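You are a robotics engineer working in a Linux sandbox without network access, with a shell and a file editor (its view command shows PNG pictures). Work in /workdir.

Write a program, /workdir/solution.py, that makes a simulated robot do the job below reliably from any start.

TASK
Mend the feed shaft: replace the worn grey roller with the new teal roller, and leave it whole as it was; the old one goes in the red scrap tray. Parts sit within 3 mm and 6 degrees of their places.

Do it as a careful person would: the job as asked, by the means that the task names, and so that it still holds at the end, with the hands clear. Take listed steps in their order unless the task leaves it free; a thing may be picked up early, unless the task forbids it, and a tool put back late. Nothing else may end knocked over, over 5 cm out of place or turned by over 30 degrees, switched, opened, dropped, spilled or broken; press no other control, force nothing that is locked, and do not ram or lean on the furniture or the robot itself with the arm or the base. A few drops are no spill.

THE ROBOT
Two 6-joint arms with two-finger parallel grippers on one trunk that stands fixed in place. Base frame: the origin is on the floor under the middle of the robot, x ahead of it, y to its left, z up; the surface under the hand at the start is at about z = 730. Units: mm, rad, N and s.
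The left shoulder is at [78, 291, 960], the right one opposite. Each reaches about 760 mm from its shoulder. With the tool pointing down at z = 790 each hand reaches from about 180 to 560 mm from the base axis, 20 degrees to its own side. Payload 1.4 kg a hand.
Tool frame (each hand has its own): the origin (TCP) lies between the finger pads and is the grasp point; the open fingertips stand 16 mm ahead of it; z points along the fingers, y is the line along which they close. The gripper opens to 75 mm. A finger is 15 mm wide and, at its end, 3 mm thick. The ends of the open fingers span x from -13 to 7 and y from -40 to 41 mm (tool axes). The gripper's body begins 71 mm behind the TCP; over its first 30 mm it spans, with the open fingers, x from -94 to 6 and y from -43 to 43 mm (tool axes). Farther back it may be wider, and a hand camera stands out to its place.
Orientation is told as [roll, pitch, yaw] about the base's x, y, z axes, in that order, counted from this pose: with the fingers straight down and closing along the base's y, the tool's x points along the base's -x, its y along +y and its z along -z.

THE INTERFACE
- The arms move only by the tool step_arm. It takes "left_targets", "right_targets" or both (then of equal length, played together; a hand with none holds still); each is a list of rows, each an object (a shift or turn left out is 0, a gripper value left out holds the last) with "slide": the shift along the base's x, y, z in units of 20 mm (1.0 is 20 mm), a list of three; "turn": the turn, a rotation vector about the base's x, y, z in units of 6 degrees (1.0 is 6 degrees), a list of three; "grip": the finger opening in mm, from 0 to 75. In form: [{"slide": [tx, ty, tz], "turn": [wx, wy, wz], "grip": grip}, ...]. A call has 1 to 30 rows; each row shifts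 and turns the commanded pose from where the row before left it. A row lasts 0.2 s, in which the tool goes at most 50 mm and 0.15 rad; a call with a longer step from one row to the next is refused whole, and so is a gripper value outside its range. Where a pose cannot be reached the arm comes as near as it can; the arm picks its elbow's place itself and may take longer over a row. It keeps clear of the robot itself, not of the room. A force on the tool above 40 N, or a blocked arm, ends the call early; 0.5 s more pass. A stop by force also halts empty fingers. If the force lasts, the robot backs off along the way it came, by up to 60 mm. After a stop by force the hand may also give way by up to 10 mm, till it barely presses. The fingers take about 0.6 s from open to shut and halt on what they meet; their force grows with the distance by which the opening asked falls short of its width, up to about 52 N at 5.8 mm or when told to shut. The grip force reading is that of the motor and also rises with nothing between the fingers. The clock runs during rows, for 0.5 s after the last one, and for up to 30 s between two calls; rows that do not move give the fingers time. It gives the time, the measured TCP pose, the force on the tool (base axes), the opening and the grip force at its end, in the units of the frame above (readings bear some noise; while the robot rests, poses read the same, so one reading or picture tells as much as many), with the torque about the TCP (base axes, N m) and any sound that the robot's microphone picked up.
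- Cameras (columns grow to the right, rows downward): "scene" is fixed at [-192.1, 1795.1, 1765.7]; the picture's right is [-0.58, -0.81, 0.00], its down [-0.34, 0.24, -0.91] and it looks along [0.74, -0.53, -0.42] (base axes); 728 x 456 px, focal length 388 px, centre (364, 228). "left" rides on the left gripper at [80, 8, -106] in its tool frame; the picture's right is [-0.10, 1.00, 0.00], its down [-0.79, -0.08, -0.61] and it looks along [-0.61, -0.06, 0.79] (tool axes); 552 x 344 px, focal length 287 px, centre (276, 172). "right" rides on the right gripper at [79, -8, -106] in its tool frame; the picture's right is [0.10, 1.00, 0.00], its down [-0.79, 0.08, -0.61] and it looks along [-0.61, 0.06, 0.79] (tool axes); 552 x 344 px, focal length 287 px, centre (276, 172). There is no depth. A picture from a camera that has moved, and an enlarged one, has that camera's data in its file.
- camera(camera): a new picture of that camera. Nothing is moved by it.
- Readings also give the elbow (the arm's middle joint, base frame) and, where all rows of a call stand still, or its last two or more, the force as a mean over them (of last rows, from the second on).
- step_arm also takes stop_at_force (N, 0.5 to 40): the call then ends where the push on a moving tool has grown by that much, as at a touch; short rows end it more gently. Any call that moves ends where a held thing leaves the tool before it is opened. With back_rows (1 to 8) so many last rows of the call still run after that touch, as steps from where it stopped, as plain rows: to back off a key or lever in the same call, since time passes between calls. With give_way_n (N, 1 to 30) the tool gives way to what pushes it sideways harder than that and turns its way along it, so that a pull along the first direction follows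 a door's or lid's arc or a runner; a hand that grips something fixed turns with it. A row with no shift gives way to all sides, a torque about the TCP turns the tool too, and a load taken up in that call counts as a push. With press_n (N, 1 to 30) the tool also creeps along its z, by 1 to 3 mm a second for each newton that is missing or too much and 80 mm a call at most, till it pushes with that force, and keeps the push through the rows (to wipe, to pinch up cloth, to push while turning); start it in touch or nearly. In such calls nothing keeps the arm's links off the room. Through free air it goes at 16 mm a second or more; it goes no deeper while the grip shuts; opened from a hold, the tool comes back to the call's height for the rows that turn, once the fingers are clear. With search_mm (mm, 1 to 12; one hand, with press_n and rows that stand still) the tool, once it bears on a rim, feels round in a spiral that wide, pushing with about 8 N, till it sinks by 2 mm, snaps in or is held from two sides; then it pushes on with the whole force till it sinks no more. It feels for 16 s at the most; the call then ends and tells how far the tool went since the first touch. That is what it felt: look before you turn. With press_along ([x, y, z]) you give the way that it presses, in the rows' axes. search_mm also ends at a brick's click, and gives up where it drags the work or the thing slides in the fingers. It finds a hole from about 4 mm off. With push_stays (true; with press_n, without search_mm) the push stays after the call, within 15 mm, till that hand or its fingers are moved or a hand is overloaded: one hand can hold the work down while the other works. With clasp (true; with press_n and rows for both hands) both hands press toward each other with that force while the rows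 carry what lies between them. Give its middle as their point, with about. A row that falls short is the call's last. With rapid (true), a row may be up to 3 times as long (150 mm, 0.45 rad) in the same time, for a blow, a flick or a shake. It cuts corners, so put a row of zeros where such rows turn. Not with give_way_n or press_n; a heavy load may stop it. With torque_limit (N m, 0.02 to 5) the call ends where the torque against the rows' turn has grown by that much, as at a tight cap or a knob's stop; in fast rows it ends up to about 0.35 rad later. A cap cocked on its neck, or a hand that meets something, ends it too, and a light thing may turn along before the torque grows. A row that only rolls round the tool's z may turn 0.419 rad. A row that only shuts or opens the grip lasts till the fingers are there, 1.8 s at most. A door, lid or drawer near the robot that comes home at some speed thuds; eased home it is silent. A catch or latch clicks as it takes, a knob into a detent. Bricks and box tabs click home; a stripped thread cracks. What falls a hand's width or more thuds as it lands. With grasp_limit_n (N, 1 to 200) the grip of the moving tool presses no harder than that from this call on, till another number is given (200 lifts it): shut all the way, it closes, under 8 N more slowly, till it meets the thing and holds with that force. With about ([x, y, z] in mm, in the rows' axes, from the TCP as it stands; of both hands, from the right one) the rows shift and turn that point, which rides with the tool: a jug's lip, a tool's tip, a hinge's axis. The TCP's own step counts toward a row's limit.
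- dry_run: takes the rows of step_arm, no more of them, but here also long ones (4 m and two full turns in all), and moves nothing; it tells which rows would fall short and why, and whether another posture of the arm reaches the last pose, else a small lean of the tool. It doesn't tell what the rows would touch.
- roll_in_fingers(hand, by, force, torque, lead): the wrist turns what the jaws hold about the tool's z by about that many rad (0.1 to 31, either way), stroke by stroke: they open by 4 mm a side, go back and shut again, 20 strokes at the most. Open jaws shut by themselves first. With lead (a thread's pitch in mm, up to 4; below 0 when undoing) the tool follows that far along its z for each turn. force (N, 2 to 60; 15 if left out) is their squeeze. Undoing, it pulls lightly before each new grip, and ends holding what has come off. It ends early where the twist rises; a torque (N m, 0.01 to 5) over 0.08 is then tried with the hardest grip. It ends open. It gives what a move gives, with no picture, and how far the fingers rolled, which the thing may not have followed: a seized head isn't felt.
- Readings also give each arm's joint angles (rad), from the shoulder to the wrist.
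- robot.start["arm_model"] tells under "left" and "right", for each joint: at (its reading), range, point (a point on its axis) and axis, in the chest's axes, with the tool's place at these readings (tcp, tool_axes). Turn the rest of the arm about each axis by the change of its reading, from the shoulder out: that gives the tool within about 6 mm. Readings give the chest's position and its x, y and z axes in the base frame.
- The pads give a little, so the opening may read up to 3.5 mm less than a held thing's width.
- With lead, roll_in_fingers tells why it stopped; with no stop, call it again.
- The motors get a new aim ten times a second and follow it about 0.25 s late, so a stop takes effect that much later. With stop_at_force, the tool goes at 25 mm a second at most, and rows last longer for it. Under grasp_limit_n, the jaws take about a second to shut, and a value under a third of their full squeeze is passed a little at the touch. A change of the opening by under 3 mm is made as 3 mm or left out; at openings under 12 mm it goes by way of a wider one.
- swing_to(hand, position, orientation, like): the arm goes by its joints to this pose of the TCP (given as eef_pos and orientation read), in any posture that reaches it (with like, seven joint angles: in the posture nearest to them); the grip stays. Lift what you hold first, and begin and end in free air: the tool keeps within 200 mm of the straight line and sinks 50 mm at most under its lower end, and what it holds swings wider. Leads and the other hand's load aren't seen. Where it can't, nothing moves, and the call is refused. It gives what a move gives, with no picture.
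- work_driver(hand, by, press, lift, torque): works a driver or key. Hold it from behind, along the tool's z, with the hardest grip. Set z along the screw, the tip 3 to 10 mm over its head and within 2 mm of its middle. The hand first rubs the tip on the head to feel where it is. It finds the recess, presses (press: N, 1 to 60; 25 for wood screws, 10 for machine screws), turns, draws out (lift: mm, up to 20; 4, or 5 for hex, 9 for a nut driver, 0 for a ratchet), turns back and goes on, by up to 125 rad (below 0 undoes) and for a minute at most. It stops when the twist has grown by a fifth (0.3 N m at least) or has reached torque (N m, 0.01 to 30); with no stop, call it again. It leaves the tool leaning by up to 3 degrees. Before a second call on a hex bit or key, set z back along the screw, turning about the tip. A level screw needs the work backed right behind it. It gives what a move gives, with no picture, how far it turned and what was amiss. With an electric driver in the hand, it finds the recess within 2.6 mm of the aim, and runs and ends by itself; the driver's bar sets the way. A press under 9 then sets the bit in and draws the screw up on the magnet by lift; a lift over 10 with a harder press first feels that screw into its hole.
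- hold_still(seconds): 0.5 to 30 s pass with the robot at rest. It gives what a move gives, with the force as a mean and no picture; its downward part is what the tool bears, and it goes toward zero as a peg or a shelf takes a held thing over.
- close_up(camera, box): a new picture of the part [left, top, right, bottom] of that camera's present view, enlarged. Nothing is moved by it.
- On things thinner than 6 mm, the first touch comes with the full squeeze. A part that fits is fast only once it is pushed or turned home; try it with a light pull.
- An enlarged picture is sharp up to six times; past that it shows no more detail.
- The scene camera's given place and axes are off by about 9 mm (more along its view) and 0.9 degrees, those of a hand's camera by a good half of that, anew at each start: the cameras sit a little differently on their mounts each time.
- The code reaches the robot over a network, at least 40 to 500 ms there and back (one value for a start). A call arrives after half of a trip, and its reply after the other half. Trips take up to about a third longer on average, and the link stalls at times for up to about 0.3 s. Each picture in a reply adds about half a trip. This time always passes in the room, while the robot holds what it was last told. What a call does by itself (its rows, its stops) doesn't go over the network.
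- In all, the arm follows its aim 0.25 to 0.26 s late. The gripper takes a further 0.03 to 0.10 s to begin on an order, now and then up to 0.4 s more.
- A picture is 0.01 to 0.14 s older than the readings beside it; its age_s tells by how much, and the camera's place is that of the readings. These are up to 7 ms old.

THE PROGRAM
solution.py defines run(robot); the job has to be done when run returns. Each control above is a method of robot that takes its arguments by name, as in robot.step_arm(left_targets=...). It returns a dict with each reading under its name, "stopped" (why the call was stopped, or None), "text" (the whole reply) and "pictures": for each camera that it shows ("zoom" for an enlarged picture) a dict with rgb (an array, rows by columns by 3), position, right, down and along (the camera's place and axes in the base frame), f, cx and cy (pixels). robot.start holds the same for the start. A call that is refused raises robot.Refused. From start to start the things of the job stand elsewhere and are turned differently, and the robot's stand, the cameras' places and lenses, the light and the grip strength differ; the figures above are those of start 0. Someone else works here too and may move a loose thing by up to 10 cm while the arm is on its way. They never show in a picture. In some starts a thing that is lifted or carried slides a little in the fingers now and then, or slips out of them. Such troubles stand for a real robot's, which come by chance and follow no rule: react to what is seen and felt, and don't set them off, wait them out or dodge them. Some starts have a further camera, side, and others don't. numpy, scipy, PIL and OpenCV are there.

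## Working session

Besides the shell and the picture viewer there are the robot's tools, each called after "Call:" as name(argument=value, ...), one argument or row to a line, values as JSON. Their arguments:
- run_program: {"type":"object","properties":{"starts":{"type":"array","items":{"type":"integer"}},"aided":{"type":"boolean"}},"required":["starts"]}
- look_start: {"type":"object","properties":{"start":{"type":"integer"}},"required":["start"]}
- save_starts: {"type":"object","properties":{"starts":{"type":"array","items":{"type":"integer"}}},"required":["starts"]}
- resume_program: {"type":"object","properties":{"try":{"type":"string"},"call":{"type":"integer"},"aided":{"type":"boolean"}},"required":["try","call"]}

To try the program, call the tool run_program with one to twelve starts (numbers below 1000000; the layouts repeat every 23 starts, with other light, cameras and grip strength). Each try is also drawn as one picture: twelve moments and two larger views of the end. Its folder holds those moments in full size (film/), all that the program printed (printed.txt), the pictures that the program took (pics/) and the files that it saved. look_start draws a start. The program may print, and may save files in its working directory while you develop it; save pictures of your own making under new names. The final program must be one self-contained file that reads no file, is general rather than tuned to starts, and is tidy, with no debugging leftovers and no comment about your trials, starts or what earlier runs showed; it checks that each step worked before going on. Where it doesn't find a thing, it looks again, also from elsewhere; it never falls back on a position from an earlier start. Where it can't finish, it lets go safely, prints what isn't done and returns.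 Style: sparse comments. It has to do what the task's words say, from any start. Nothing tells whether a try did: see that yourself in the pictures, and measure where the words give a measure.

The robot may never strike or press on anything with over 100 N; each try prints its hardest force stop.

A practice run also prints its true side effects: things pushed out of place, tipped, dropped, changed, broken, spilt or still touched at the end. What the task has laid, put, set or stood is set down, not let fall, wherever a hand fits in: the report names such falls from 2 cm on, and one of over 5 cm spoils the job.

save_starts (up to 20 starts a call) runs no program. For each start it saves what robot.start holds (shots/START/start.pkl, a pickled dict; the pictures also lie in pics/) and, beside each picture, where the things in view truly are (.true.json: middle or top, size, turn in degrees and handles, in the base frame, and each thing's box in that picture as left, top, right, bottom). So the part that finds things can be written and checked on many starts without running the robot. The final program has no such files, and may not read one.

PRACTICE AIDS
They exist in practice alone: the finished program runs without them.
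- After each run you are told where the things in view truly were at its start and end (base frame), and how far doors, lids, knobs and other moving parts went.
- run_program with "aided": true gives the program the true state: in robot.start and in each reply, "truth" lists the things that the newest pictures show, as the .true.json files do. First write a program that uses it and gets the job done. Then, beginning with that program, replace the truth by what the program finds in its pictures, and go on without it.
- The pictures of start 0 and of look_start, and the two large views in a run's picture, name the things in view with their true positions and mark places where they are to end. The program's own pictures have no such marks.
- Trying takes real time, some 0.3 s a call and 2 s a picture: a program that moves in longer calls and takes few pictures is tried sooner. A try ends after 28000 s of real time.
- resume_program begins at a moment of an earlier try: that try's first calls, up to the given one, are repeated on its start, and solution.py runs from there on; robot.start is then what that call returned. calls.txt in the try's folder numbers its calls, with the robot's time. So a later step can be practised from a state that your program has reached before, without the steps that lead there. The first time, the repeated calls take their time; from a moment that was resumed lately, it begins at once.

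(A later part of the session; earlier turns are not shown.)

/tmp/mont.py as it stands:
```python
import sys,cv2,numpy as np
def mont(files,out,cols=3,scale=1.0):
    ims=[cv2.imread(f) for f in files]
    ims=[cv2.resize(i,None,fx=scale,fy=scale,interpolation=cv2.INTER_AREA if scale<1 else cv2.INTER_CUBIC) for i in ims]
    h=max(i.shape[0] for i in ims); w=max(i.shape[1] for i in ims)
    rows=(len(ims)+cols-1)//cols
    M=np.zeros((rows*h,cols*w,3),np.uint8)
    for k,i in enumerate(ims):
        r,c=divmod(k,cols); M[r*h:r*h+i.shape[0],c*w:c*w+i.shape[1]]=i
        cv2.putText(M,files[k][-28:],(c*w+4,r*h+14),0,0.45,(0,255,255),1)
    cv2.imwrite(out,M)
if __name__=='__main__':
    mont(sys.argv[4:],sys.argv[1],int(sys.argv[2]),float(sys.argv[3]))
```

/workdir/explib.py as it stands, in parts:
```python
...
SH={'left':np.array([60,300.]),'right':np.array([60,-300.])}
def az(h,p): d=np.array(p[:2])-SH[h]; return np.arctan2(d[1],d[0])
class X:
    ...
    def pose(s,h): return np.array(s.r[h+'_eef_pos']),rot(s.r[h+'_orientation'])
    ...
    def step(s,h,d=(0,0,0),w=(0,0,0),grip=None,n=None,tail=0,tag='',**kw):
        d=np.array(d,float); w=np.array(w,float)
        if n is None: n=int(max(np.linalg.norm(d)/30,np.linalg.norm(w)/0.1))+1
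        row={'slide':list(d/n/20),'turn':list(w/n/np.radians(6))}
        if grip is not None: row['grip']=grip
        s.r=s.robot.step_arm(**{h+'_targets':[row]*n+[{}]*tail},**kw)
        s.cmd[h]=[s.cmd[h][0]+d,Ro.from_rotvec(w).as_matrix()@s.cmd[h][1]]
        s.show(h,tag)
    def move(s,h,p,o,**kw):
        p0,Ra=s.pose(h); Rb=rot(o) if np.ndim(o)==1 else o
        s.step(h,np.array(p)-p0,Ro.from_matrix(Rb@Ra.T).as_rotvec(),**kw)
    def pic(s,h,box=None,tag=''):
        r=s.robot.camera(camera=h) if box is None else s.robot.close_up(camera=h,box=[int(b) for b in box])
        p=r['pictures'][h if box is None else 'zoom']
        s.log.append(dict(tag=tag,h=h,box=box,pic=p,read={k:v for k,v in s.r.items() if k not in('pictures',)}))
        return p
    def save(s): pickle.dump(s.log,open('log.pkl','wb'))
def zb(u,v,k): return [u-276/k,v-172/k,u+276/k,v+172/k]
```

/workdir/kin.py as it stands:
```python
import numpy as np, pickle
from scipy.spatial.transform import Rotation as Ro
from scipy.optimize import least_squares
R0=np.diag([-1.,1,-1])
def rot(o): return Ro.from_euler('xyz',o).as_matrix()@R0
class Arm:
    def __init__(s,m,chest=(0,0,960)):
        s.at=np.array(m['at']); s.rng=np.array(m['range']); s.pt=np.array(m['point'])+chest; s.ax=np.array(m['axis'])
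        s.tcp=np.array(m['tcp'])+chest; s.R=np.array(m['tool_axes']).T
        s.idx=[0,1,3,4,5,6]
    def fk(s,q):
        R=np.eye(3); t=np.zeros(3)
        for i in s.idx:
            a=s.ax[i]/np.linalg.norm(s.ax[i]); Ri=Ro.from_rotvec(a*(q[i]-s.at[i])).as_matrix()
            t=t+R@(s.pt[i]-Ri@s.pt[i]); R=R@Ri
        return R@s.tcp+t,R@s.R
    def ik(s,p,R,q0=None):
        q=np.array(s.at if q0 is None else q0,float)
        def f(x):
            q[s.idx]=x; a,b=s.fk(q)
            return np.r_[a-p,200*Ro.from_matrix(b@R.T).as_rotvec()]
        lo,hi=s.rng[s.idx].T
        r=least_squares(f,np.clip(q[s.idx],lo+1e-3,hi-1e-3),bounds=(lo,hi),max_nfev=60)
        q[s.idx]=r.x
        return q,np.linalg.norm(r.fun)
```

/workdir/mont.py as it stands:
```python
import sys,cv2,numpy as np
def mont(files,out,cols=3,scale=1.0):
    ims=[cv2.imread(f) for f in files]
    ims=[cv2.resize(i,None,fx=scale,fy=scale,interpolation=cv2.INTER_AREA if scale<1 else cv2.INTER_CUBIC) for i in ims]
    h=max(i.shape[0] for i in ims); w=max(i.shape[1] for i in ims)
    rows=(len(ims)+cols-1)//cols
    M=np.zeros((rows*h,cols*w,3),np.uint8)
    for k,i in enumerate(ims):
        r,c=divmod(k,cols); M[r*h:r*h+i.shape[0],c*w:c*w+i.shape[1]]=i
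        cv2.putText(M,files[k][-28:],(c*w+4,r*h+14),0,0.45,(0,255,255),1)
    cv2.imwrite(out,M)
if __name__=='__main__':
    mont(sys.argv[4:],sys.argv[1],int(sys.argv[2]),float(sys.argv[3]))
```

Call:
run_program(
  starts=[0],
  aided=true,
)

```text
start 0: the program ran to its end; ended at 8 s after 8 calls; force stops 0; side effects: none; picture: runs/005_start0/film.png
truly, at the start (base frame, mm): feed shaft stand middle [500.0, 103.0, 792.0], turned -129.0 degrees; new teal roller middle [428.0, -133.0, 754.0], turned -110.0 degrees; shaft spacer middle [500.0, 103.0, 798.0], turned -129.0 degrees; feed roller middle [500.0, 103.0, 819.0], turned -129.0 degrees; drive gear middle [500.0, 103.0, 839.0], turned -129.0 degrees; retaining cap middle [500.0, 103.0, 854.0], turned -129.0 degrees; worn grey roller middle [503.0, 101.0, 775.0], turned -129.0 degrees; scrap top [490.0, 319.0, 734.0], turned -73.0 degrees; roller board middle [407.0, -167.0, 734.0], turned -85.0 degrees; red scrap tray middle [490.0, 319.0, 746.0], turned -73.0 degrees
truly, at the end (base frame, mm): feed shaft stand middle [500.0, 103.0, 792.0], turned -129.0 degrees; bronze bush middle [500.0, 103.0, 755.0], turned -129.0 degrees; new teal roller middle [428.0, -133.0, 754.0], turned -110.0 degrees; shaft spacer middle [500.0, 103.0, 798.0], turned -129.0 degrees; feed roller middle [500.0, 103.0, 819.0], turned -129.0 degrees; drive gear middle [500.0, 103.0, 839.0], turned -129.0 degrees; retaining cap middle [500.0, 103.0, 854.0], turned -129.0 degrees; worn grey roller middle [503.0, 101.0, 775.0], turned -129.0 degrees; scrap top [490.0, 319.0, 734.0], turned -73.0 degrees; feed shaft leaflet middle [722.0, 88.0, 863.0], turned -94.0 degrees; roller board middle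 [407.0, -167.0, 734.0], turned -85.0 degrees; red scrap tray middle [490.0, 319.0, 746.0], turned -73.0 degrees
 left t 2.4 cmd [500. 103. 890.] at [498.6, 104.9, 891.9] [0.002, -0.492, -0.419] F [-5.1, 2.1, -0.9] gap 45.0 0.0 
[ 2.65 -3.53  6.45]
 right t 5.8 cmd [444.46   8.05 900.  ] at [443.9, 7.5, 900.9] [0.004, -0.799, 1.031] F [-2.0, -0.4, 0.4] gap 75.0 0.2 
 left t 6.7 cmd [503.65  97.27 866.25] at [503.8, 98.6, 868.4] [0.002, -0.513, -0.424] F [0.4, -0.1, 1.4] gap 45.0 0.0 
 left t 7.5 cmd [502.5   98.14 865.29] at [503.1, 98.6, 866.4] [0.002, -0.503, -0.426] F [-5.2, 3.8, -0.2] gap 45.0 0.0
```

```bash
cd /workdir; python3 mont.py v/a.png 2 1.2 $(ls runs/005_start0/pics/*.png | tail -4)
```

```text
(no output)
```

View /workdir/v/a.png

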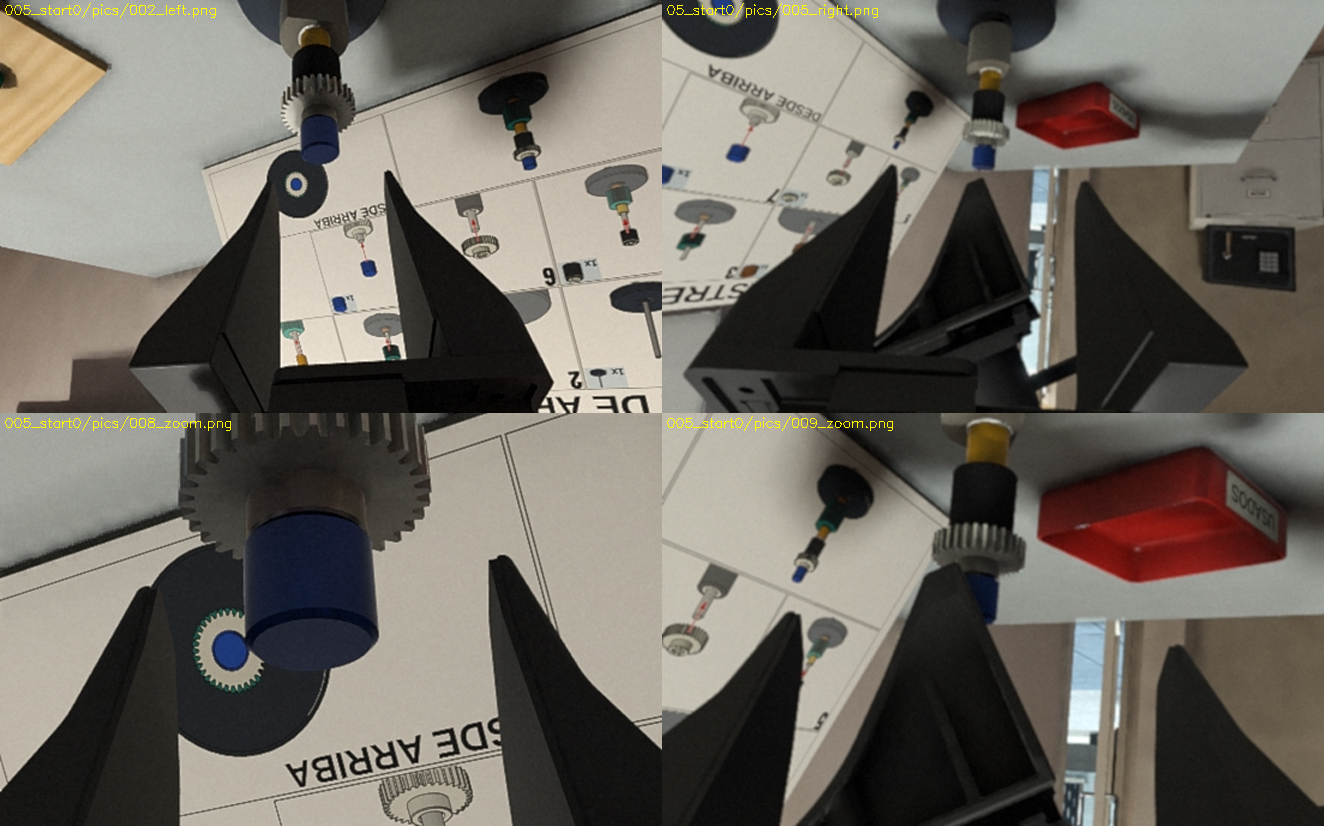

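```bash
cd /workdir; cat > exp.py <<'E'
def run(robot):
    x=X(robot); T={t['name']:t for t in robot.start['truth']}
    h='left'
    x.step(h,[0,0,1.5])
    x.step(h,grip=0,n=1)
    x.pic(h,zb(276,150,3)); x.pic('right',zb(276,110,2))
    for k in range(10):
        x.step(h,[0,0,3],n=2)
        print([(t['name'][:8],t.get('centre'),t.get('tilt')) for t in x.r['truth'] if t['name'] in('retaining cap','feed shaft stand')])
    x.pic(h,zb(276,150,3)); x.pic('right',zb(276,140,2))
    x.step(h,[0,0,10],n=2)
    x.pic(h,zb(276,110,6)); x.pic('right',zb(276,140,6))
    x.save()
E
cat explib.py exp.py > solution.py
```

```text
(no output)
```

Call:
resume_program(
  try="runs/005_start0",
  call=8,
  aided=true,
)

```text
start 0: the program ran to its end; ended at 22 s after 19 calls; force stops 0; side effects: fs cap is still touched; picture: runs/006_start0/film.png
truly, at the start (base frame, mm): feed shaft stand middle [500.0, 103.0, 792.0], turned -129.0 degrees; new teal roller middle [428.0, -133.0, 754.0], turned -110.0 degrees; shaft spacer middle [500.0, 103.0, 798.0], turned -129.0 degrees; feed roller middle [500.0, 103.0, 819.0], turned -129.0 degrees; drive gear middle [500.0, 103.0, 839.0], turned -129.0 degrees; retaining cap middle [500.0, 103.0, 854.0], turned -129.0 degrees; worn grey roller middle [503.0, 101.0, 775.0], turned -129.0 degrees; scrap top [490.0, 319.0, 734.0], turned -73.0 degrees; roller board middle [407.0, -167.0, 734.0], turned -85.0 degrees; red scrap tray middle [490.0, 319.0, 746.0], turned -73.0 degrees
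truly, at the end (base frame, mm): feed shaft stand middle [487.0, 109.0, 815.0], turned -131.0 degrees; bronze bush middle [485.0, 109.0, 778.0], turned -131.0 degrees; new teal roller middle [428.0, -133.0, 754.0], turned -110.0 degrees; shaft spacer middle [487.0, 108.0, 821.0], turned -131.0 degrees; feed roller middle [488.0, 108.0, 842.0], turned -131.0 degrees; drive gear middle [488.0, 108.0, 862.0], turned -131.0 degrees; retaining cap middle [489.0, 107.0, 877.0], turned -130.0 degrees; worn grey roller middle [489.0, 106.0, 798.0], turned -131.0 degrees; scrap top [490.0, 319.0, 734.0], turned -73.0 degrees; feed shaft leaflet middle [722.0, 88.0, 863.0], turned -94.0 degrees; roller board middle [407.0, -167.0, 734.0], turned -85.0 degrees; red scrap tray middle [490.0, 319.0, 746.0], turned -73.0 degrees
 left t 8.6 cmd [503.3  98.2 867.8] at [503.3, 98.2, 867.1] [0.002, -0.501, -0.426] F [-2.4, 0.3, -0.7] gap 45.0 0.1 
 left t 9.6 cmd [503.3  98.2 867.8] at [503.0, 98.0, 868.3] [-0.002, -0.501, -0.424] F [-3.7, 1.1, 0.8] gap 15.7 52.5 
 left t 10.9 cmd [503.3  98.2 870.8] at [502.6, 98.2, 868.8] [-0.002, -0.499, -0.426] F [-3.8, 2.1, -3.2] gap 15.7 51.6 
[('feed sha', [499.0, 103.0, 792.0], 0), ('retainin', [500.0, 103.0, 854.0], 1)]
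 left t 11.9 cmd [503.3  98.2 873.8] at [502.4, 98.1, 869.3] [-0.002, -0.497, -0.426] F [0.7, -0.3, -3.6] gap 15.7 52.2 
[('feed sha', [499.0, 103.0, 792.0], 0), ('retainin', [499.0, 103.0, 854.0], 1)]
 left t 12.9 cmd [503.3  98.2 876.8] at [499.5, 99.8, 869.4] [-0.002, -0.482, -0.426] F [-4.6, 1.4, -7.3] gap 15.7 51.5 
[('feed sha', [496.0, 104.0, 792.0], 0), ('retainin', [496.0, 104.0, 854.0], 1)]
 left t 13.9 cmd [503.3  98.2 879.8] at [496.9, 101.0, 870.2] [-0.002, -0.466, -0.424] F [-2.6, 0.6, -8.7] gap 15.7 52.1 
[('feed sha', [492.0, 106.0, 793.0], 1), ('retainin', [493.0, 106.0, 854.0], 1)]
 left t 14.9 cmd [503.3  98.2 882.8] at [493.6, 102.1, 871.2] [-0.001, -0.45, -0.426] F [3.9, -1.2, -9.0] gap 15.5 51.9 
[('feed sha', [487.0, 108.0, 793.0], 2), ('retainin', [489.0, 107.0, 855.0], 2)]
 left t 15.9 cmd [503.3  98.2 885.8] at [493.3, 102.7, 873.4] [-0.002, -0.447, -0.424] F [0.5, -1.5, -9.5] gap 15.5 51.7 
[('feed sha', [487.0, 108.0, 796.0], 2), ('retainin', [489.0, 108.0, 857.0], 2)]
 left t 16.9 cmd [503.3  98.2 888.8] at [493.1, 102.2, 875.7] [-0.002, -0.445, -0.426] F [0.8, -0.1, -10.1] gap 15.5 52.3 
[('feed sha', [486.0, 109.0, 798.0], 2), ('retainin', [489.0, 108.0, 859.0], 3)]
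 left t 18.0 cmd [503.3  98.2 891.8] at [493.6, 102.1, 879.2] [-0.002, -0.445, -0.426] F [0.8, 0.6, -10.0] gap 15.5 51.8 
[('feed sha', [487.0, 109.0, 801.0], 2), ('retainin', [489.0, 107.0, 862.0], 3)]
 left t 19.0 cmd [503.3  98.2 894.8] at [493.4, 102.5, 881.8] [-0.001, -0.444, -0.426] F [0.3, 0.0, -10.0] gap 15.7 51.7 
[('feed sha', [486.0, 109.0, 803.0], 2), ('retainin', [489.0, 108.0, 865.0], 3)]
 left t 20.0 cmd [503.3  98.2 897.8] at [493.3, 102.1, 885.1] [-0.001, -0.445, -0.426] F [2.5, -1.0, -9.8] gap 15.7 52.0 
[('feed sha', [487.0, 109.0, 807.0], 2), ('retainin', [489.0, 108.0, 869.0], 3)]
 left t 21.3 cmd [503.3  98.2 907.8] at [493.5, 101.7, 893.7] [-0.002, -0.443, -0.428] F [-0.2, -0.4, -11.6] gap 15.5 52.4
```

```bash
cd /workdir; cat >> kin.py <<'E'
def jac(A,q):
    p,R=A.fk(q); J=np.zeros((6,6))
    for k,i in enumerate(A.idx):
        q2=np.array(q,float); q2[i]+=1e-5; p2,R2=A.fk(q2)
        J[:3,k]=(p2-p)/1e-5; J[3:,k]=Ro.from_matrix(R2@R.T).as_rotvec()/1e-5
    return J
E
cat > /tmp/r.py <<'E'
import sys; sys.path.insert(0,'/workdir')
from kin import *
np.set_printoptions(precision=4,suppress=True,linewidth=200)
d=pickle.load(open('shots/0/start.pkl','rb'))
A=Arm(d['arm_model']['left'])
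qc,e=A.ik(np.array([503.3,98.2,894.8]),rot([0,-0.501,-0.424]))
qm,e=A.ik(np.array([493.4,102.5,881.8]),rot([-0.001,-0.444,-0.426]))
print(qc,qm,qm-qc)
J=jac(A,qm); tau=J[:3].T@np.array([0,0,-10])/1000
print(tau,tau/(qm-qc)[A.idx])
L=pickle.load(open('runs/006_start0/log.pkl','rb'))
for l in L: print(l['read']['left_joint angles'],l['read']['left_eef_pos'],l['read']['left_ft_force'],l['read']['left_wrist_torque'])
E
python3 /tmp/r.py;  python3 mont.py v/a.png 2 1 $(ls runs/006_start0/pics/*.png | tail -6 | head -4)
```

```text
[0.4275 0.577  0.     1.4519 0.6117 1.5724 0.0031] [0.4274 0.5953 0.     1.4594 0.643  1.5703 0.0013] [-0.0002  0.0183  0.      0.0074  0.0312 -0.0021 -0.0019]
[ 0.      4.5629  3.0824  0.6345  0.0007 -0.0003] [ -0.     248.97   414.5363  20.314   -0.3115   0.1553]
[0.428, 0.604, 0.0, 1.518, 0.518, 1.571, 0.002] [503.0, 98.0, 868.3] [-3.7, 1.1, 0.8] [0.03, -0.1, 0.03]
[0.428, 0.604, 0.0, 1.518, 0.518, 1.571, 0.002] [503.0, 98.0, 868.3] [-3.7, 1.1, 0.8] [0.03, -0.1, 0.03]
[0.428, 0.592, 0.0, 1.452, 0.651, 1.571, 0.002] [493.3, 102.1, 885.1] [2.5, -1.0, -9.8] [-0.06, -0.07, -0.01]
[0.428, 0.592, 0.0, 1.452, 0.651, 1.571, 0.002] [493.3, 102.1, 885.1] [2.5, -1.0, -9.8] [-0.06, -0.07, -0.01]
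[0.429, 0.586, 0.0, 1.426, 0.686, 1.571, 0.002] [493.5, 101.7, 893.7] [-0.2, -0.4, -11.6] [-0.08, -0.19, -0.02]
[0.429, 0.586, 0.0, 1.426, 0.686, 1.571, 0.002] [493.5, 101.7, 893.7] [-0.2, -0.4, -11.6] [-0.08, -0.19, -0.02]
```

View /workdir/v/a.png

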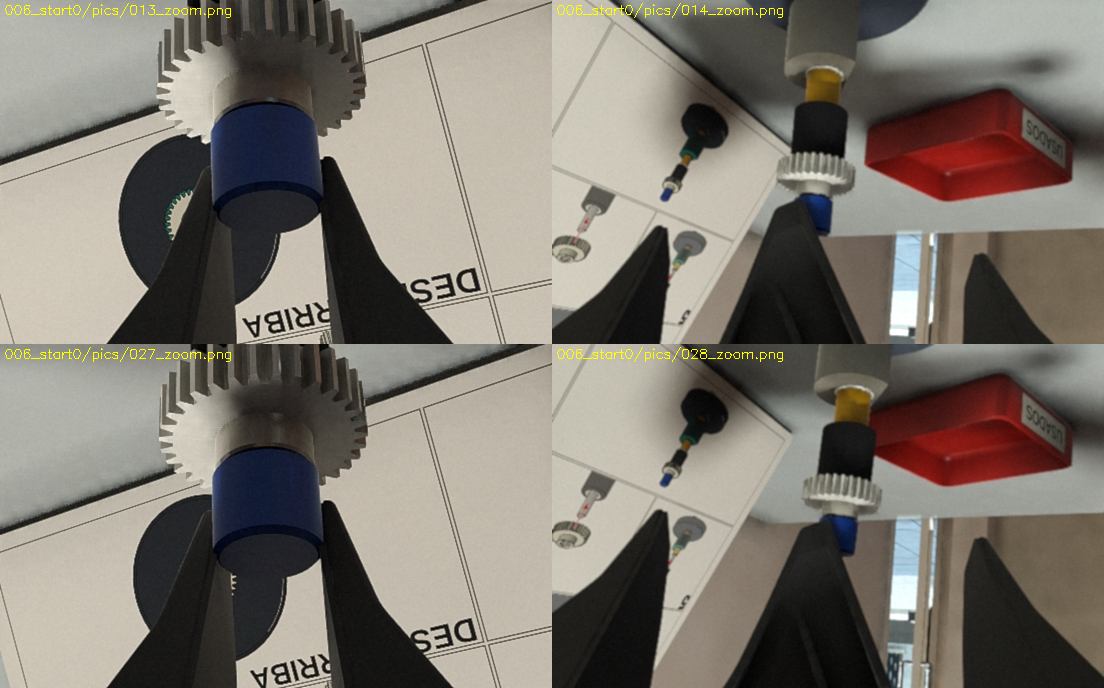

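```bash
cd /workdir; cat >> explib.py <<'E'
KJ=np.array([300,300,300,22,22,22.])
def wrench_cmd(A,q,p,R,F):
    q,e=A.ik(p,R,q)
    J=jac(A,q); dq=(J[:3].T@np.array(F,float)/1000)/KJ
    q=q.copy(); q[A.idx]+=dq
    return A.fk(q)
def goto_cmd(x,h,p,R,**kw):
    x.step(h,p-x.cmd[h][0],Ro.from_matrix(R@x.cmd[h][1].T).as_rotvec(),**kw)
def proj(p,X):
    d=np.array(X)-p['position']; return np.array([p['cx']+p['f']*(d@p['right'])/(d@p['along']),p['cy']+p['f']*(d@p['down'])/(d@p['along'])]),d@p['along']
def unproj(p,uv,z):
    return p['position']+z*(p['along']+p['right']*(uv[0]-p['cx'])/p['f']+p['down']*(uv[1]-p['cy'])/p['f'])
def tr(x,names):
    print('   truth',[(t['name'][:11],t.get('centre'),t.get('yaw'),t.get('tilt')) for t in x.r['truth'] if any(n in t['name'] for n in names)])
E
cat > exp.py <<'E'
def run(robot):
    x=X(robot); T={t['name']:t for t in robot.start['truth']}
    st=np.array(T['feed shaft stand']['centre']); h='right'
    ar=az('right',st)+0.3; ur=np.array([np.cos(ar),np.sin(ar),0])
    o=[0,-1.05,ar]
    x.move(h,np.r_[st[:2],825]-ur*60,o,grip=50)
    x.move(h,np.r_[st[:2],825]-ur*35,o)
    x.move(h,np.r_[st[:2],825]-ur*35,o)
    p=x.pic(h,zb(276,160,2))
    print(proj(p,np.r_[st[:2],819]),proj(p,np.r_[st[:2],832]),proj(p,x.pose(h)[0]+x.pose(h)[1][:,2]*16),p['f'])
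    x.save()
E
cat kin.py explib.py exp.py > solution.py
```

```text
(no output)
```

Call:
resume_program(
  try="runs/005_start0",
  call=8,
  aided=true,
)

```text
start 0: the program ran to its end; ended at 11 s after 4 calls; force stops 0; side effects: none; picture: runs/007_start0/film.png
truly, at the start (base frame, mm): feed shaft stand middle [500.0, 103.0, 792.0], turned -129.0 degrees; new teal roller middle [428.0, -133.0, 754.0], turned -110.0 degrees; shaft spacer middle [500.0, 103.0, 798.0], turned -129.0 degrees; feed roller middle [500.0, 103.0, 819.0], turned -129.0 degrees; drive gear middle [500.0, 103.0, 839.0], turned -129.0 degrees; retaining cap middle [500.0, 103.0, 854.0], turned -129.0 degrees; worn grey roller middle [503.0, 101.0, 775.0], turned -129.0 degrees; scrap top [490.0, 319.0, 734.0], turned -73.0 degrees; roller board middle [407.0, -167.0, 734.0], turned -85.0 degrees; red scrap tray middle [490.0, 319.0, 746.0], turned -73.0 degrees
truly, at the end (base frame, mm): feed shaft stand middle [500.0, 103.0, 792.0], turned -129.0 degrees; bronze bush middle [500.0, 103.0, 755.0], turned -129.0 degrees; new teal roller middle [428.0, -133.0, 754.0], turned -110.0 degrees; shaft spacer middle [500.0, 103.0, 798.0], turned -129.0 degrees; feed roller middle [500.0, 103.0, 819.0], turned -129.0 degrees; drive gear middle [500.0, 103.0, 839.0], turned -129.0 degrees; retaining cap middle [500.0, 103.0, 854.0], turned -129.0 degrees; worn grey roller middle [503.0, 101.0, 775.0], turned -129.0 degrees; scrap top [490.0, 319.0, 734.0], turned -73.0 degrees; feed shaft leaflet middle [722.0, 88.0, 863.0], turned -94.0 degrees; red scrap tray middle [490.0, 319.0, 746.0], turned -73.0 degrees; roller board middle [407.0, -167.0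, 734.0], turned -85.0 degrees
 right t 9.2 cmd [469.71  51.21 825.  ] at [471.6, 51.0, 825.7] [-0.021, -1.051, 1.065] F [-1.0, -0.3, 1.7] gap 49.9 0.2 
 right t 10.0 cmd [480.43  73.   824.3 ] at [481.1, 71.9, 825.5] [0.01, -1.054, 1.038] F [-3.7, -3.4, 0.4] gap 49.9 0.1 
 right t 10.8 cmd [481.66  73.89 823.8 ] at [482.5, 73.1, 824.9] [0.009, -1.047, 1.033] F [-4.7, -3.3, 1.1] gap 49.9 0.1 
(array([273.39, 151.16]), np.float64(166.67684)) (array([269.84, 195.46]), np.float64(168.40714)) (array([277.67, 147.81]), np.float64(145.82979233629888)) 574.8
```

```bash
cd /workdir; python3 mont.py v/a.png 2 1 $(ls runs/007_start0/pics/*zoom.png | tail -1) $(ls runs/007_start0/film/*.png | tail -1)
```

```text
(no output)
```

View /workdir/v/a.png

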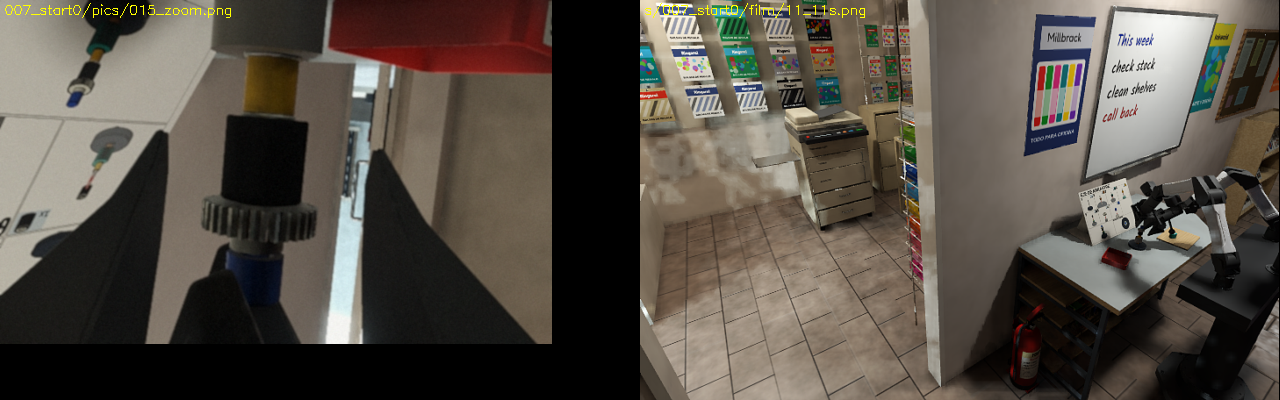

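```bash
cd /workdir; cat > exp.py <<'E'
def run(robot):
    x=X(robot); T={t['name']:t for t in robot.start['truth']}
    m=pickle.load(open('/workdir/shots/0/start.pkl','rb'))['arm_model'] if 'arm_model' not in robot.start else robot.start['arm_model']
    A={h:Arm(m[h]) for h in SH}
    st=np.array(T['feed shaft stand']['centre']); h='right'
    p=x.pic(h)
    off=-1.3*p['right']+4.2*p['down']+2*p['along']
    ar=az('right',st)+0.3; ur=np.array([np.cos(ar),np.sin(ar),0])
    o=[0,-1.2,ar]
    tg=np.r_[st[:2],811]+off-ur*6
    x.move(h,tg-ur*30,o); x.move(h,tg,o); x.move(h,tg,o)
    x.pic(h,zb(276,160,2))
    x.step(h,grip=0,n=1)
    x.pic(h,zb(276,160,2)); x.pic('left')
    p0,Ra=x.pose(h); q=np.array(x.r['right_joint angles'])
    for F in (5,10,15,20):
        goto_cmd(x,h,*wrench_cmd(A[h],q,p0,Ra,[0,0,-F]),tag='press%d'%F,n=2); tr(x,['stand'])
    h='left'
    x.step(h,[0,0,1.5])
    x.step(h,grip=0,n=1)
    p0,Ra=x.pose(h); q=np.array(x.r['left_joint angles'])
    for F in range(3,40,3):
        goto_cmd(x,h,*wrench_cmd(A[h],q,p0,Ra,[0,0,F]),tag='pull%d'%F,n=2); tr(x,['stand','cap'])
        if x.pose(h)[0][2]>p0[2]+9: break
    x.pic('left',zb(276,130,2)); x.pic('right',zb(276,200,2))
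    x.save()
E
cat kin.py explib.py exp.py > solution.py
```

```text
(no output)
```

Call:
resume_program(
  try="runs/007_start0",
  call=12,
  aided=true,
)

```text
start 0: the program ran to its end; ended at 25 s after 19 calls; force stops 0; side effects: fs gear is still touched; picture: runs/008_start0/film.png
truly, at the start (base frame, mm): feed shaft stand middle [500.0, 103.0, 792.0], turned -129.0 degrees; new teal roller middle [428.0, -133.0, 754.0], turned -110.0 degrees; shaft spacer middle [500.0, 103.0, 798.0], turned -129.0 degrees; feed roller middle [500.0, 103.0, 819.0], turned -129.0 degrees; drive gear middle [500.0, 103.0, 839.0], turned -129.0 degrees; retaining cap middle [500.0, 103.0, 854.0], turned -129.0 degrees; worn grey roller middle [503.0, 101.0, 775.0], turned -129.0 degrees; scrap top [490.0, 319.0, 734.0], turned -73.0 degrees; roller board middle [407.0, -167.0, 734.0], turned -85.0 degrees; red scrap tray middle [490.0, 319.0, 746.0], turned -73.0 degrees
truly, at the end (base frame, mm): feed shaft stand middle [501.0, 104.0, 793.0], turned -128.0 degrees; bronze bush middle [500.0, 104.0, 755.0], turned -128.0 degrees; new teal roller middle [428.0, -133.0, 754.0], turned -110.0 degrees; shaft spacer middle [501.0, 105.0, 798.0], turned -129.0 degrees; feed roller middle [501.0, 104.0, 819.0], turned -129.0 degrees; drive gear middle [501.0, 105.0, 839.0], turned -119.0 degrees; retaining cap middle [501.0, 105.0, 854.0], turned -128.0 degrees; worn grey roller middle [504.0, 102.0, 775.0], turned -128.0 degrees; scrap top [490.0, 319.0, 734.0], turned -73.0 degrees; feed shaft leaflet middle [722.0, 88.0, 863.0], turned -94.0 degrees; red scrap tray middle [490.0, 319.0, 746.0], turned -73.0 degrees; roller board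 middle [407.0, -167.0, 734.0], turned -85.0 degrees
 right t 12.1 cmd [483.32  72.75 815.52] at [483.0, 73.8, 815.2] [-0.022, -1.192, 1.054] F [0.0, 1.1, 1.1] gap 49.9 0.2 
 right t 13.0 cmd [498.78  97.59 815.84] at [497.8, 97.2, 814.9] [-0.023, -1.215, 1.07] F [-9.9, -9.9, 2.7] gap 50.1 1.0 
 right t 13.8 cmd [499.44  99.04 816.46] at [498.7, 98.9, 814.5] [0.003, -1.196, 1.046] F [-10.4, -12.0, 2.3] gap 50.1 0.3 
 right t 14.9 cmd [499.44  99.04 816.46] at [497.6, 100.4, 815.2] [-0.016, -1.197, 1.072] F [-9.1, -9.1, 2.4] gap 30.2 51.5 
press5 right t 16.3 cmd [490.68  94.19 798.95] at [498.5, 100.8, 812.9] [-0.035, -1.201, 1.093] F [-8.4, -10.4, 6.6] gap 30.1 52.1 
   truth [('feed shaft ', [501.0, 104.0, 793.0], -128.0, 1)]
press10 right t 17.3 cmd [483.16  87.53 783.22] at [497.5, 100.1, 810.6] [-0.031, -1.201, 1.088] F [-9.5, -11.7, 10.8] gap 30.1 52.0 
   truth [('feed shaft ', [501.0, 104.0, 793.0], -128.0, 1)]
press15 right t 18.3 cmd [475.06  80.42 768.05] at [497.2, 99.2, 807.9] [-0.031, -1.199, 1.086] F [-6.5, -9.7, 14.8] gap 29.8 52.4 
   truth [('feed shaft ', [501.0, 104.0, 793.0], -128.0, 1)]
press20 right t 19.3 cmd [466.41  72.9  753.48] at [495.9, 97.6, 804.9] [-0.047, -1.194, 1.101] F [-6.4, -9.6, 18.6] gap 29.3 52.1 
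   truth [('feed shaft ', [501.0, 104.0, 792.0], -128.0, 0)]
 left t 20.1 cmd [504.3 100.  867.9] at [516.9, 107.3, 868.5] [0.066, -0.534, -0.428] F [0.7, 5.0, -4.0] gap 44.6 0.0 
 left t 21.3 cmd [504.3 100.  867.9] at [513.1, 95.9, 870.3] [0.005, -0.543, -0.421] F [5.1, -2.8, 1.2] gap 0.0 39.1 
pull3 left t 22.3 cmd [516.84  94.23 874.7 ] at [516.2, 92.6, 873.4] [-0.004, -0.555, -0.42] F [4.2, -0.8, -0.3] gap 0.0 39.2 
   truth [('feed shaft ', [501.0, 104.0, 793.0], -128.0, 1), ('retaining c', [501.0, 105.0, 854.0], -128.0, 1)]
pull6 left t 23.4 cmd [520.53  92.58 879.2 ] at [517.5, 92.1, 875.2] [-0.003, -0.565, -0.42] F [1.4, -0.3, -0.8] gap 0.0 39.7 
   truth [('feed shaft ', [501.0, 104.0, 793.0], -128.0, 1), ('retaining c', [501.0, 105.0, 854.0], -128.0, 1)]
pull9 left t 24.4 cmd [524.17  90.96 883.78] at [522.2, 90.3, 879.5] [-0.005, -0.592, -0.419] F [3.6, -1.6, 0.2] gap 0.0 39.5 
   truth [('feed shaft ', [501.0, 104.0, 793.0], -128.0, 1), ('retaining c', [501.0, 105.0, 854.0], -128.0, 1)]
```

```bash
cd /workdir; ls runs/008_start0/pics/*.png | tail -6; python3 mont.py v/a.png 3 1 $(ls runs/008_start0/pics/*.png | tail -6)
```

```text
runs/008_start0/pics/016_right.png
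runs/008_start0/pics/021_zoom.png
runs/008_start0/pics/023_zoom.png
runs/008_start0/pics/024_left.png
runs/008_start0/pics/036_zoom.png
runs/008_start0/pics/037_zoom.png
```

View /workdir/v/a.png

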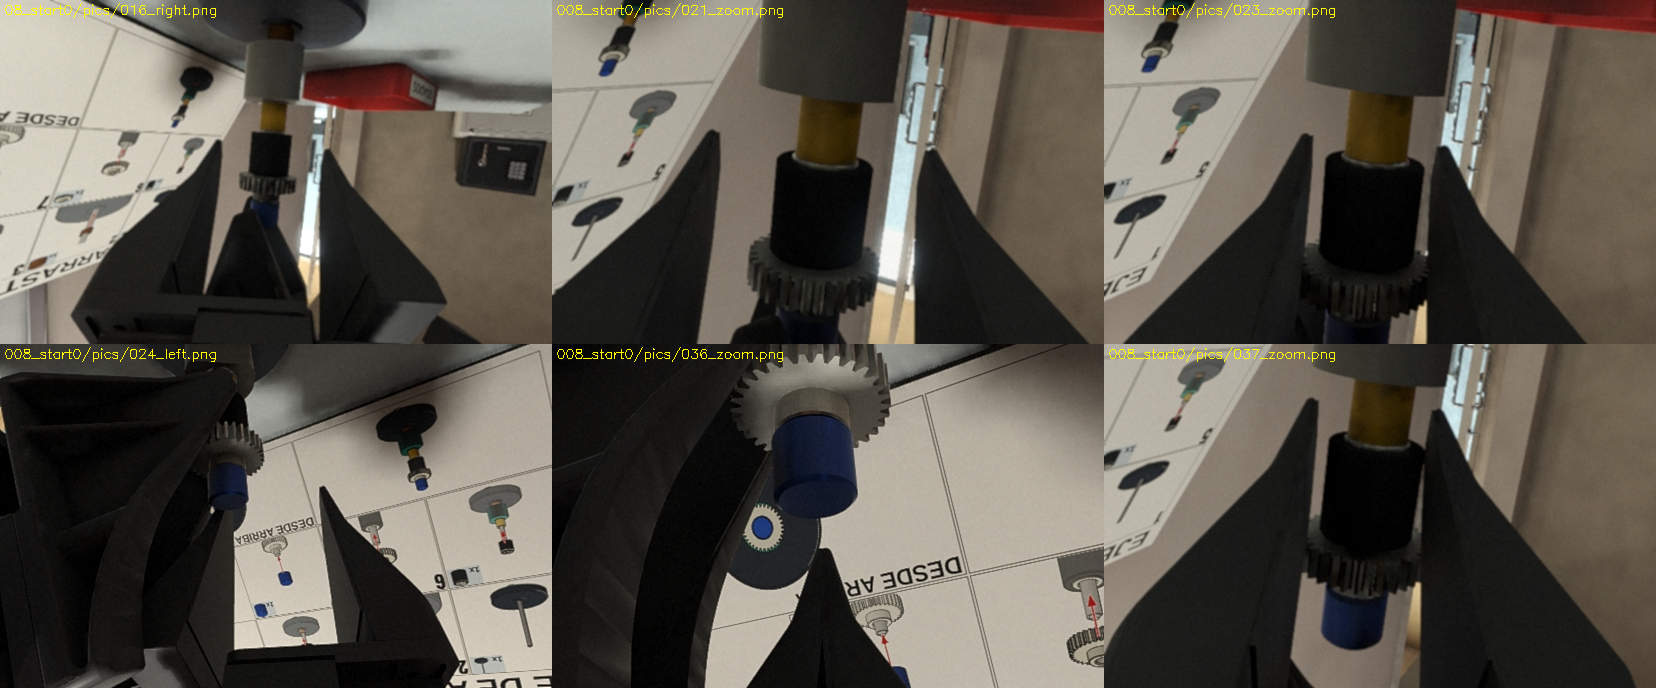

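```bash
cd /workdir; cat > exp.py <<'E'
def run(robot):
    x=X(robot)
    x.move('right',[330,-190,960],[0,-0.95,1.45])
    x.move('left',[350,130,900],[0,0,0],grip=20)
    x.pic('right'); x.pic('right',zb(276,240,1.7))
    x.move('left',[350,130,900],[0,0,-1.57])
    x.pic('right'); x.pic('right',zb(276,240,1.7))
    x.move('left',[350,130,900],[0,0,-1.57],grip=75)
    x.pic('right')
    x.move('left',[350,0,910],[0,0,0],grip=20)
    x.pic('right'); x.pic('right',zb(276,130,3))
    x.save()
E
cat kin.py explib.py exp.py > solution.py
```

```text
(no output)
```

Call:
run_program(
  starts=[1],
)

```text
start 1: the program ran to its end; ended at 15 s after 12 calls; force stops 0; side effects: none; picture: runs/009_start1/film.png
truly, at the start (base frame, mm): feed shaft stand middle [480.0, 20.0, 792.0], turned -81.0 degrees; new teal roller middle [491.0, -262.0, 754.0], turned -4.0 degrees; drive gear middle [480.0, 20.0, 839.0], turned -81.0 degrees; retaining cap middle [480.0, 20.0, 854.0], turned -81.0 degrees; worn grey roller middle [484.0, 20.0, 775.0], turned -81.0 degrees; scrap top [521.0, 194.0, 734.0], turned -125.0 degrees; red scrap tray middle [521.0, 194.0, 746.0], turned -125.0 degrees; roller board middle [546.0, -271.0, 734.0], turned -97.0 degrees
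truly, at the end (base frame, mm): feed shaft stand middle [480.0, 20.0, 792.0], turned -81.0 degrees; new teal roller middle [491.0, -262.0, 754.0], turned -4.0 degrees; shaft spacer middle [480.0, 20.0, 798.0], turned -81.0 degrees; feed roller middle [480.0, 20.0, 819.0], turned -81.0 degrees; drive gear middle [480.0, 20.0, 839.0], turned -81.0 degrees; retaining cap middle [480.0, 20.0, 854.0], turned -81.0 degrees; worn grey roller middle [484.0, 20.0, 775.0], turned -81.0 degrees; scrap top [521.0, 194.0, 734.0], turned -125.0 degrees; red scrap tray middle [521.0, 194.0, 746.0], turned -125.0 degrees; roller board middle [546.0, -271.0, 734.0], turned -97.0 degrees; feed shaft leaflet middle [779.0, 92.0, 863.0], turned -97.0 degrees
 right t 4.0 cmd [ 330. -190.  960.] at [330.8, -189.7, 959.8] [-0.009, -0.948, 1.45] F [-2.9, 0.5, -0.4] gap 74.9 0.1 
      ['head pan, tilt: [-0.023, 0.909]']
 left t 5.3 cmd [350.  130.1 900. ] at [347.6, 128.0, 899.2] [-0.002, 0.005, 0.002] F [-3.8, 1.6, -0.3] gap 20.2 0.0 
      ['head pan, tilt: [-0.023, 0.909]']
 left t 9.3 cmd [352.4 132.1 900.8] at [352.2, 132.3, 899.1] [-0.002, -0.002, -1.56] F [3.1, -1.4, 0.1] gap 20.2 0.0 
      ['head pan, tilt: [-0.023, 0.909]']
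 left t 10.7 cmd [350.2 129.8 901.7] at [349.9, 130.1, 900.2] [0.002, -0.004, -1.578] F [1.2, -1.0, 0.1] gap 74.9 0.1 
      ['head pan, tilt: [-0.023, 0.909]']
 left t 14.5 cmd [350.3  -0.3 911.5] at [349.8, -0.9, 909.8] [-0.002, 0.002, -0.006] F [2.5, -1.1, 0.8] gap 19.8 0.0 
      ['head pan, tilt: [-0.023, 0.909]']
```

```bash
cd /workdir; cat > /tmp/r.py <<'E'
import pickle,numpy as np,cv2,sys
sys.path.insert(0,'/workdir')
from explib import *
L=pickle.load(open('runs/009_start1/log.pkl','rb'))
out=[]
# rectify onto tool planes: (log index, horizontal tool axis, plane offset)
for i,ax,off in [(0,0,-10),(2,1,0),(4,1,0),(5,0,-10)]:
    l=L[i]; p=l['pic']; t=np.array(l['read']['left_eef_pos']); R=rot(l['read']['left_orientation'])
    s=1.6; U,V=np.meshgrid(np.arange(-150,130,1/s),np.arange(-220,40,1/s))
    P=t+U[...,None]*R[:,ax]+V[...,None]*R[:,2]+off*R[:,1-ax]
    d=P-p['position']; z=d@p['along']
    mx=(p['cx']+p['f']*(d@p['right'])/z).astype('f4'); my=(p['cy']+p['f']*(d@p['down'])/z).astype('f4')
    im=cv2.remap((255*(p['rgb'][...,::-1]/255.)**0.55).astype('u1'),mx,my,cv2.INTER_CUBIC)
    for u in range(-140,130,20):
        c=int((u+150)*s); im[::4,c]=(0,255,255) if u else (0,0,255); cv2.putText(im,str(u),(c-12,im.shape[0]-4),0,0.3,(0,255,255))
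    for v in range(-200,40,20):
        c=int((v+220)*s); im[c,::4]=(0,255,255) if v else (0,0,255); cv2.putText(im,str(v),(0,c),0,0.35,(0,255,255))
    out.append(im)
cv2.imwrite('v/a.png',cv2.resize(np.vstack([np.hstack(out[:2]),np.hstack(out[2:])]),None,fx=1.4,fy=1.4))
E
python3 /tmp/r.py
```

```text
(no output)
```

View /workdir/v/a.png

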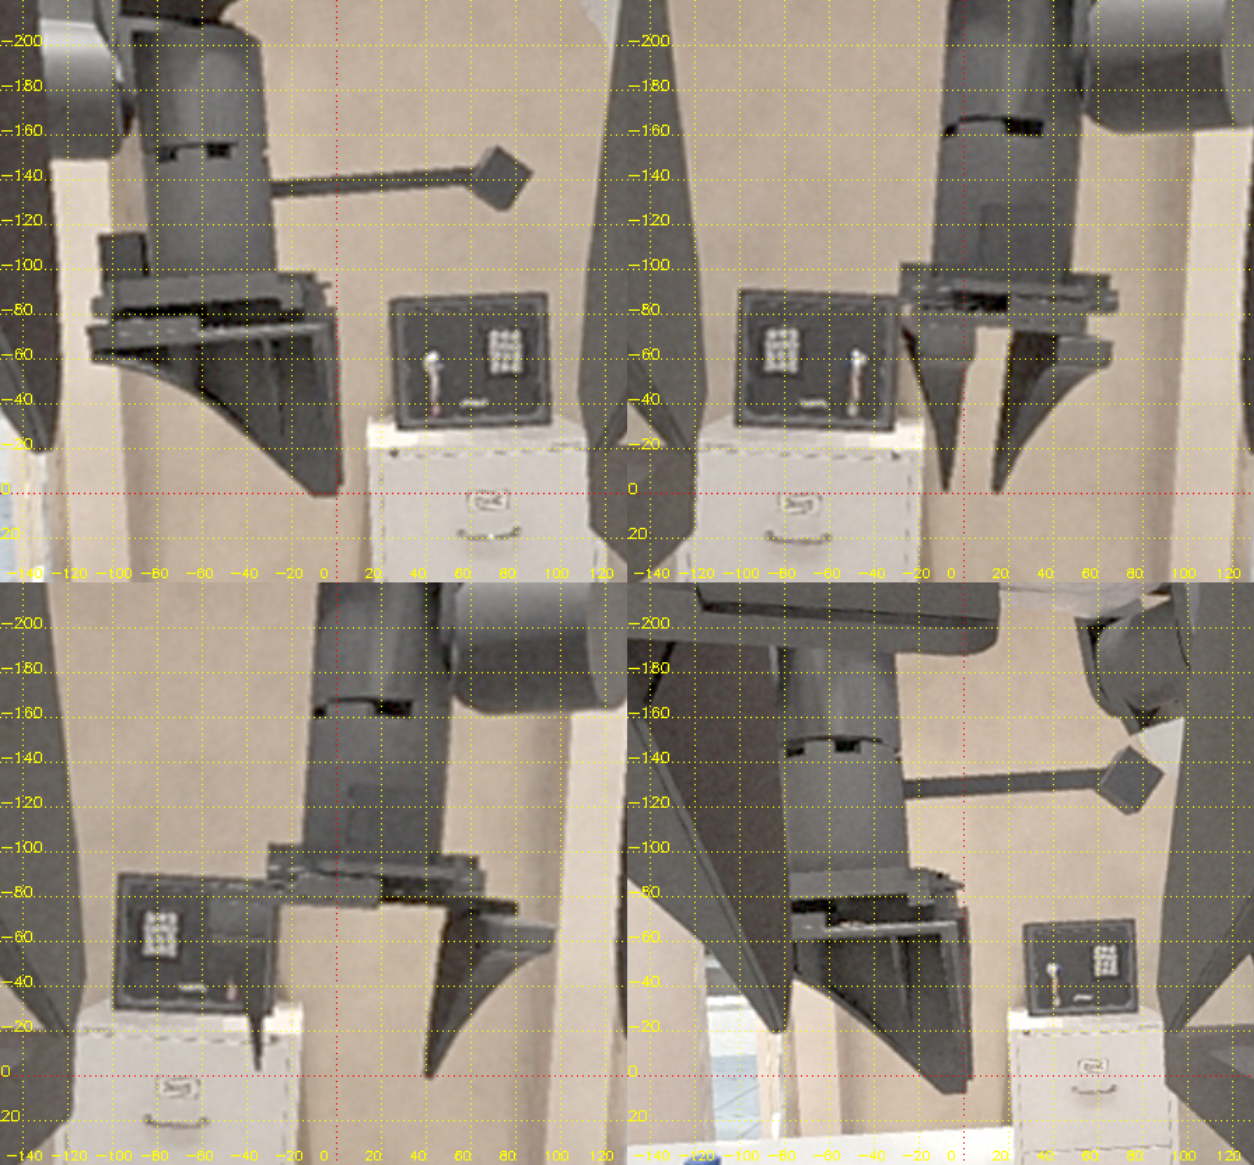

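```bash
cd /workdir; cat > /tmp/c.py <<'E'
import sys; sys.path.insert(0,'/workdir')
from kin import *
from scipy.spatial import cKDTree
def hand_points(gap):
    P=[]
    zs=np.arange(16,-72,-4.)
    for z in zs:
        x0=np.interp(-z,[-16,4,24,39,49,72],[-9,-25,-43,-66,-95,-95]); th=np.interp(-z,[-16,4,24,39,47,72],[3,9,18,30,45,45])
        for x in np.linspace(x0,6,max(3,int((6-x0)/5))):
            for t in np.linspace(0,th,max(2,int(th/5))):
                for s in(-1,1): P.append((x,s*(gap/2+t),z))
    for z in (-72,-85,-101):
        for x in np.arange(-95,7,6):
            for y in np.arange(-48,49,6): P.append((x,y,z))
    return np.array(P)
Pp=hand_points(17); Ph=hand_points(36);Pp2=hand_points(32); Ph2=hand_points(50)
def place(P,pitch,yaw,tipr,tipz):
    R=rot([0,-np.radians(pitch),np.radians(yaw)]); u=np.array([np.cos(np.radians(yaw)),np.sin(np.radians(yaw)),0])
    t=np.array([0,0,tipz])+u*tipr-R@np.array([-2,0,16.])
    return P@R.T+t
for hp,hz in [(60,768),(65,772),(70,780),(75,815),(85,830)]:
  for pp in (30,45,60):
    o=[]
    for da in (70,90,110,130,150,180):
        a=place(Pp,pp,0,4,849); b=place(Ph,hp,da,4,hz)
        o.append(cKDTree(a).query(b)[0].min())
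    print(hp,hz,pp,np.round(o))
E
python3 /tmp/c.py
```

```text
60 768 30 [1. 0. 1. 1. 1. 2.]
60 768 45 [1. 0. 0. 1. 1. 1.]
60 768 60 [0. 1. 0. 1. 2. 7.]
65 772 30 [1. 0. 1. 1. 3. 3.]
65 772 45 [ 1.  0.  1.  3.  6. 10.]
65 772 60 [ 1.  1.  0.  6.  9. 13.]
70 780 30 [ 2.  1.  3.  7.  7. 10.]
70 780 45 [ 1.  0.  0.  9. 11. 17.]
70 780 60 [ 0.  1.  1. 13. 17. 18.]
75 815 30 [0. 1. 1. 1. 1. 7.]
75 815 45 [0. 1. 0. 4. 9. 9.]
75 815 60 [ 0.  0.  1.  6.  8. 10.]
85 830 30 [0. 1. 2. 4. 6. 7.]
85 830 45 [1. 1. 3. 4. 5. 7.]
85 830 60 [0. 1. 1. 2. 4. 7.]
```

```bash
cd /workdir
cat > exp.py <<'E'
def run(robot):
    x=X(robot); T={t['name']:t for t in robot.start['truth']}
    st=np.array(T['feed shaft stand']['centre'])
    for h in ('left','right'):
        home=x.pose(h)
        a=az(h,st)
        for pit,dy,back,z in [(0.0,0,130,880),(0.3,0,100,840),(0.5,0,60,800),(0.5,0,70,880),(0.5,0.5,70,840),(0.5,-0.5,70,840),(0.8,0,100,790),(0.8,0,160,830)]:
            if h=='right': back+=30
            u=np.array([np.cos(a+dy),np.sin(a+dy),0])
            x.move(h,np.r_[st[:2],z]-u*back,[0,-pit,a+dy],tail=1)
            p=x.pic(h,tag='full')
            c,d=proj(p,np.r_[st[:2],790])
            k=float(np.clip(d/170,1,3)); c=np.clip(c,[276/k,172/k],[552-276/k,344-172/k])
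            x.pic(h,zb(*c,k),tag='zoom')
        x.move(h,*home)
    x.log.append(dict(truth=T,model=robot.start['arm_model']))
    x.save()
E
cat kin.py explib.py exp.py > solution.py
```

```text
(no output)
```

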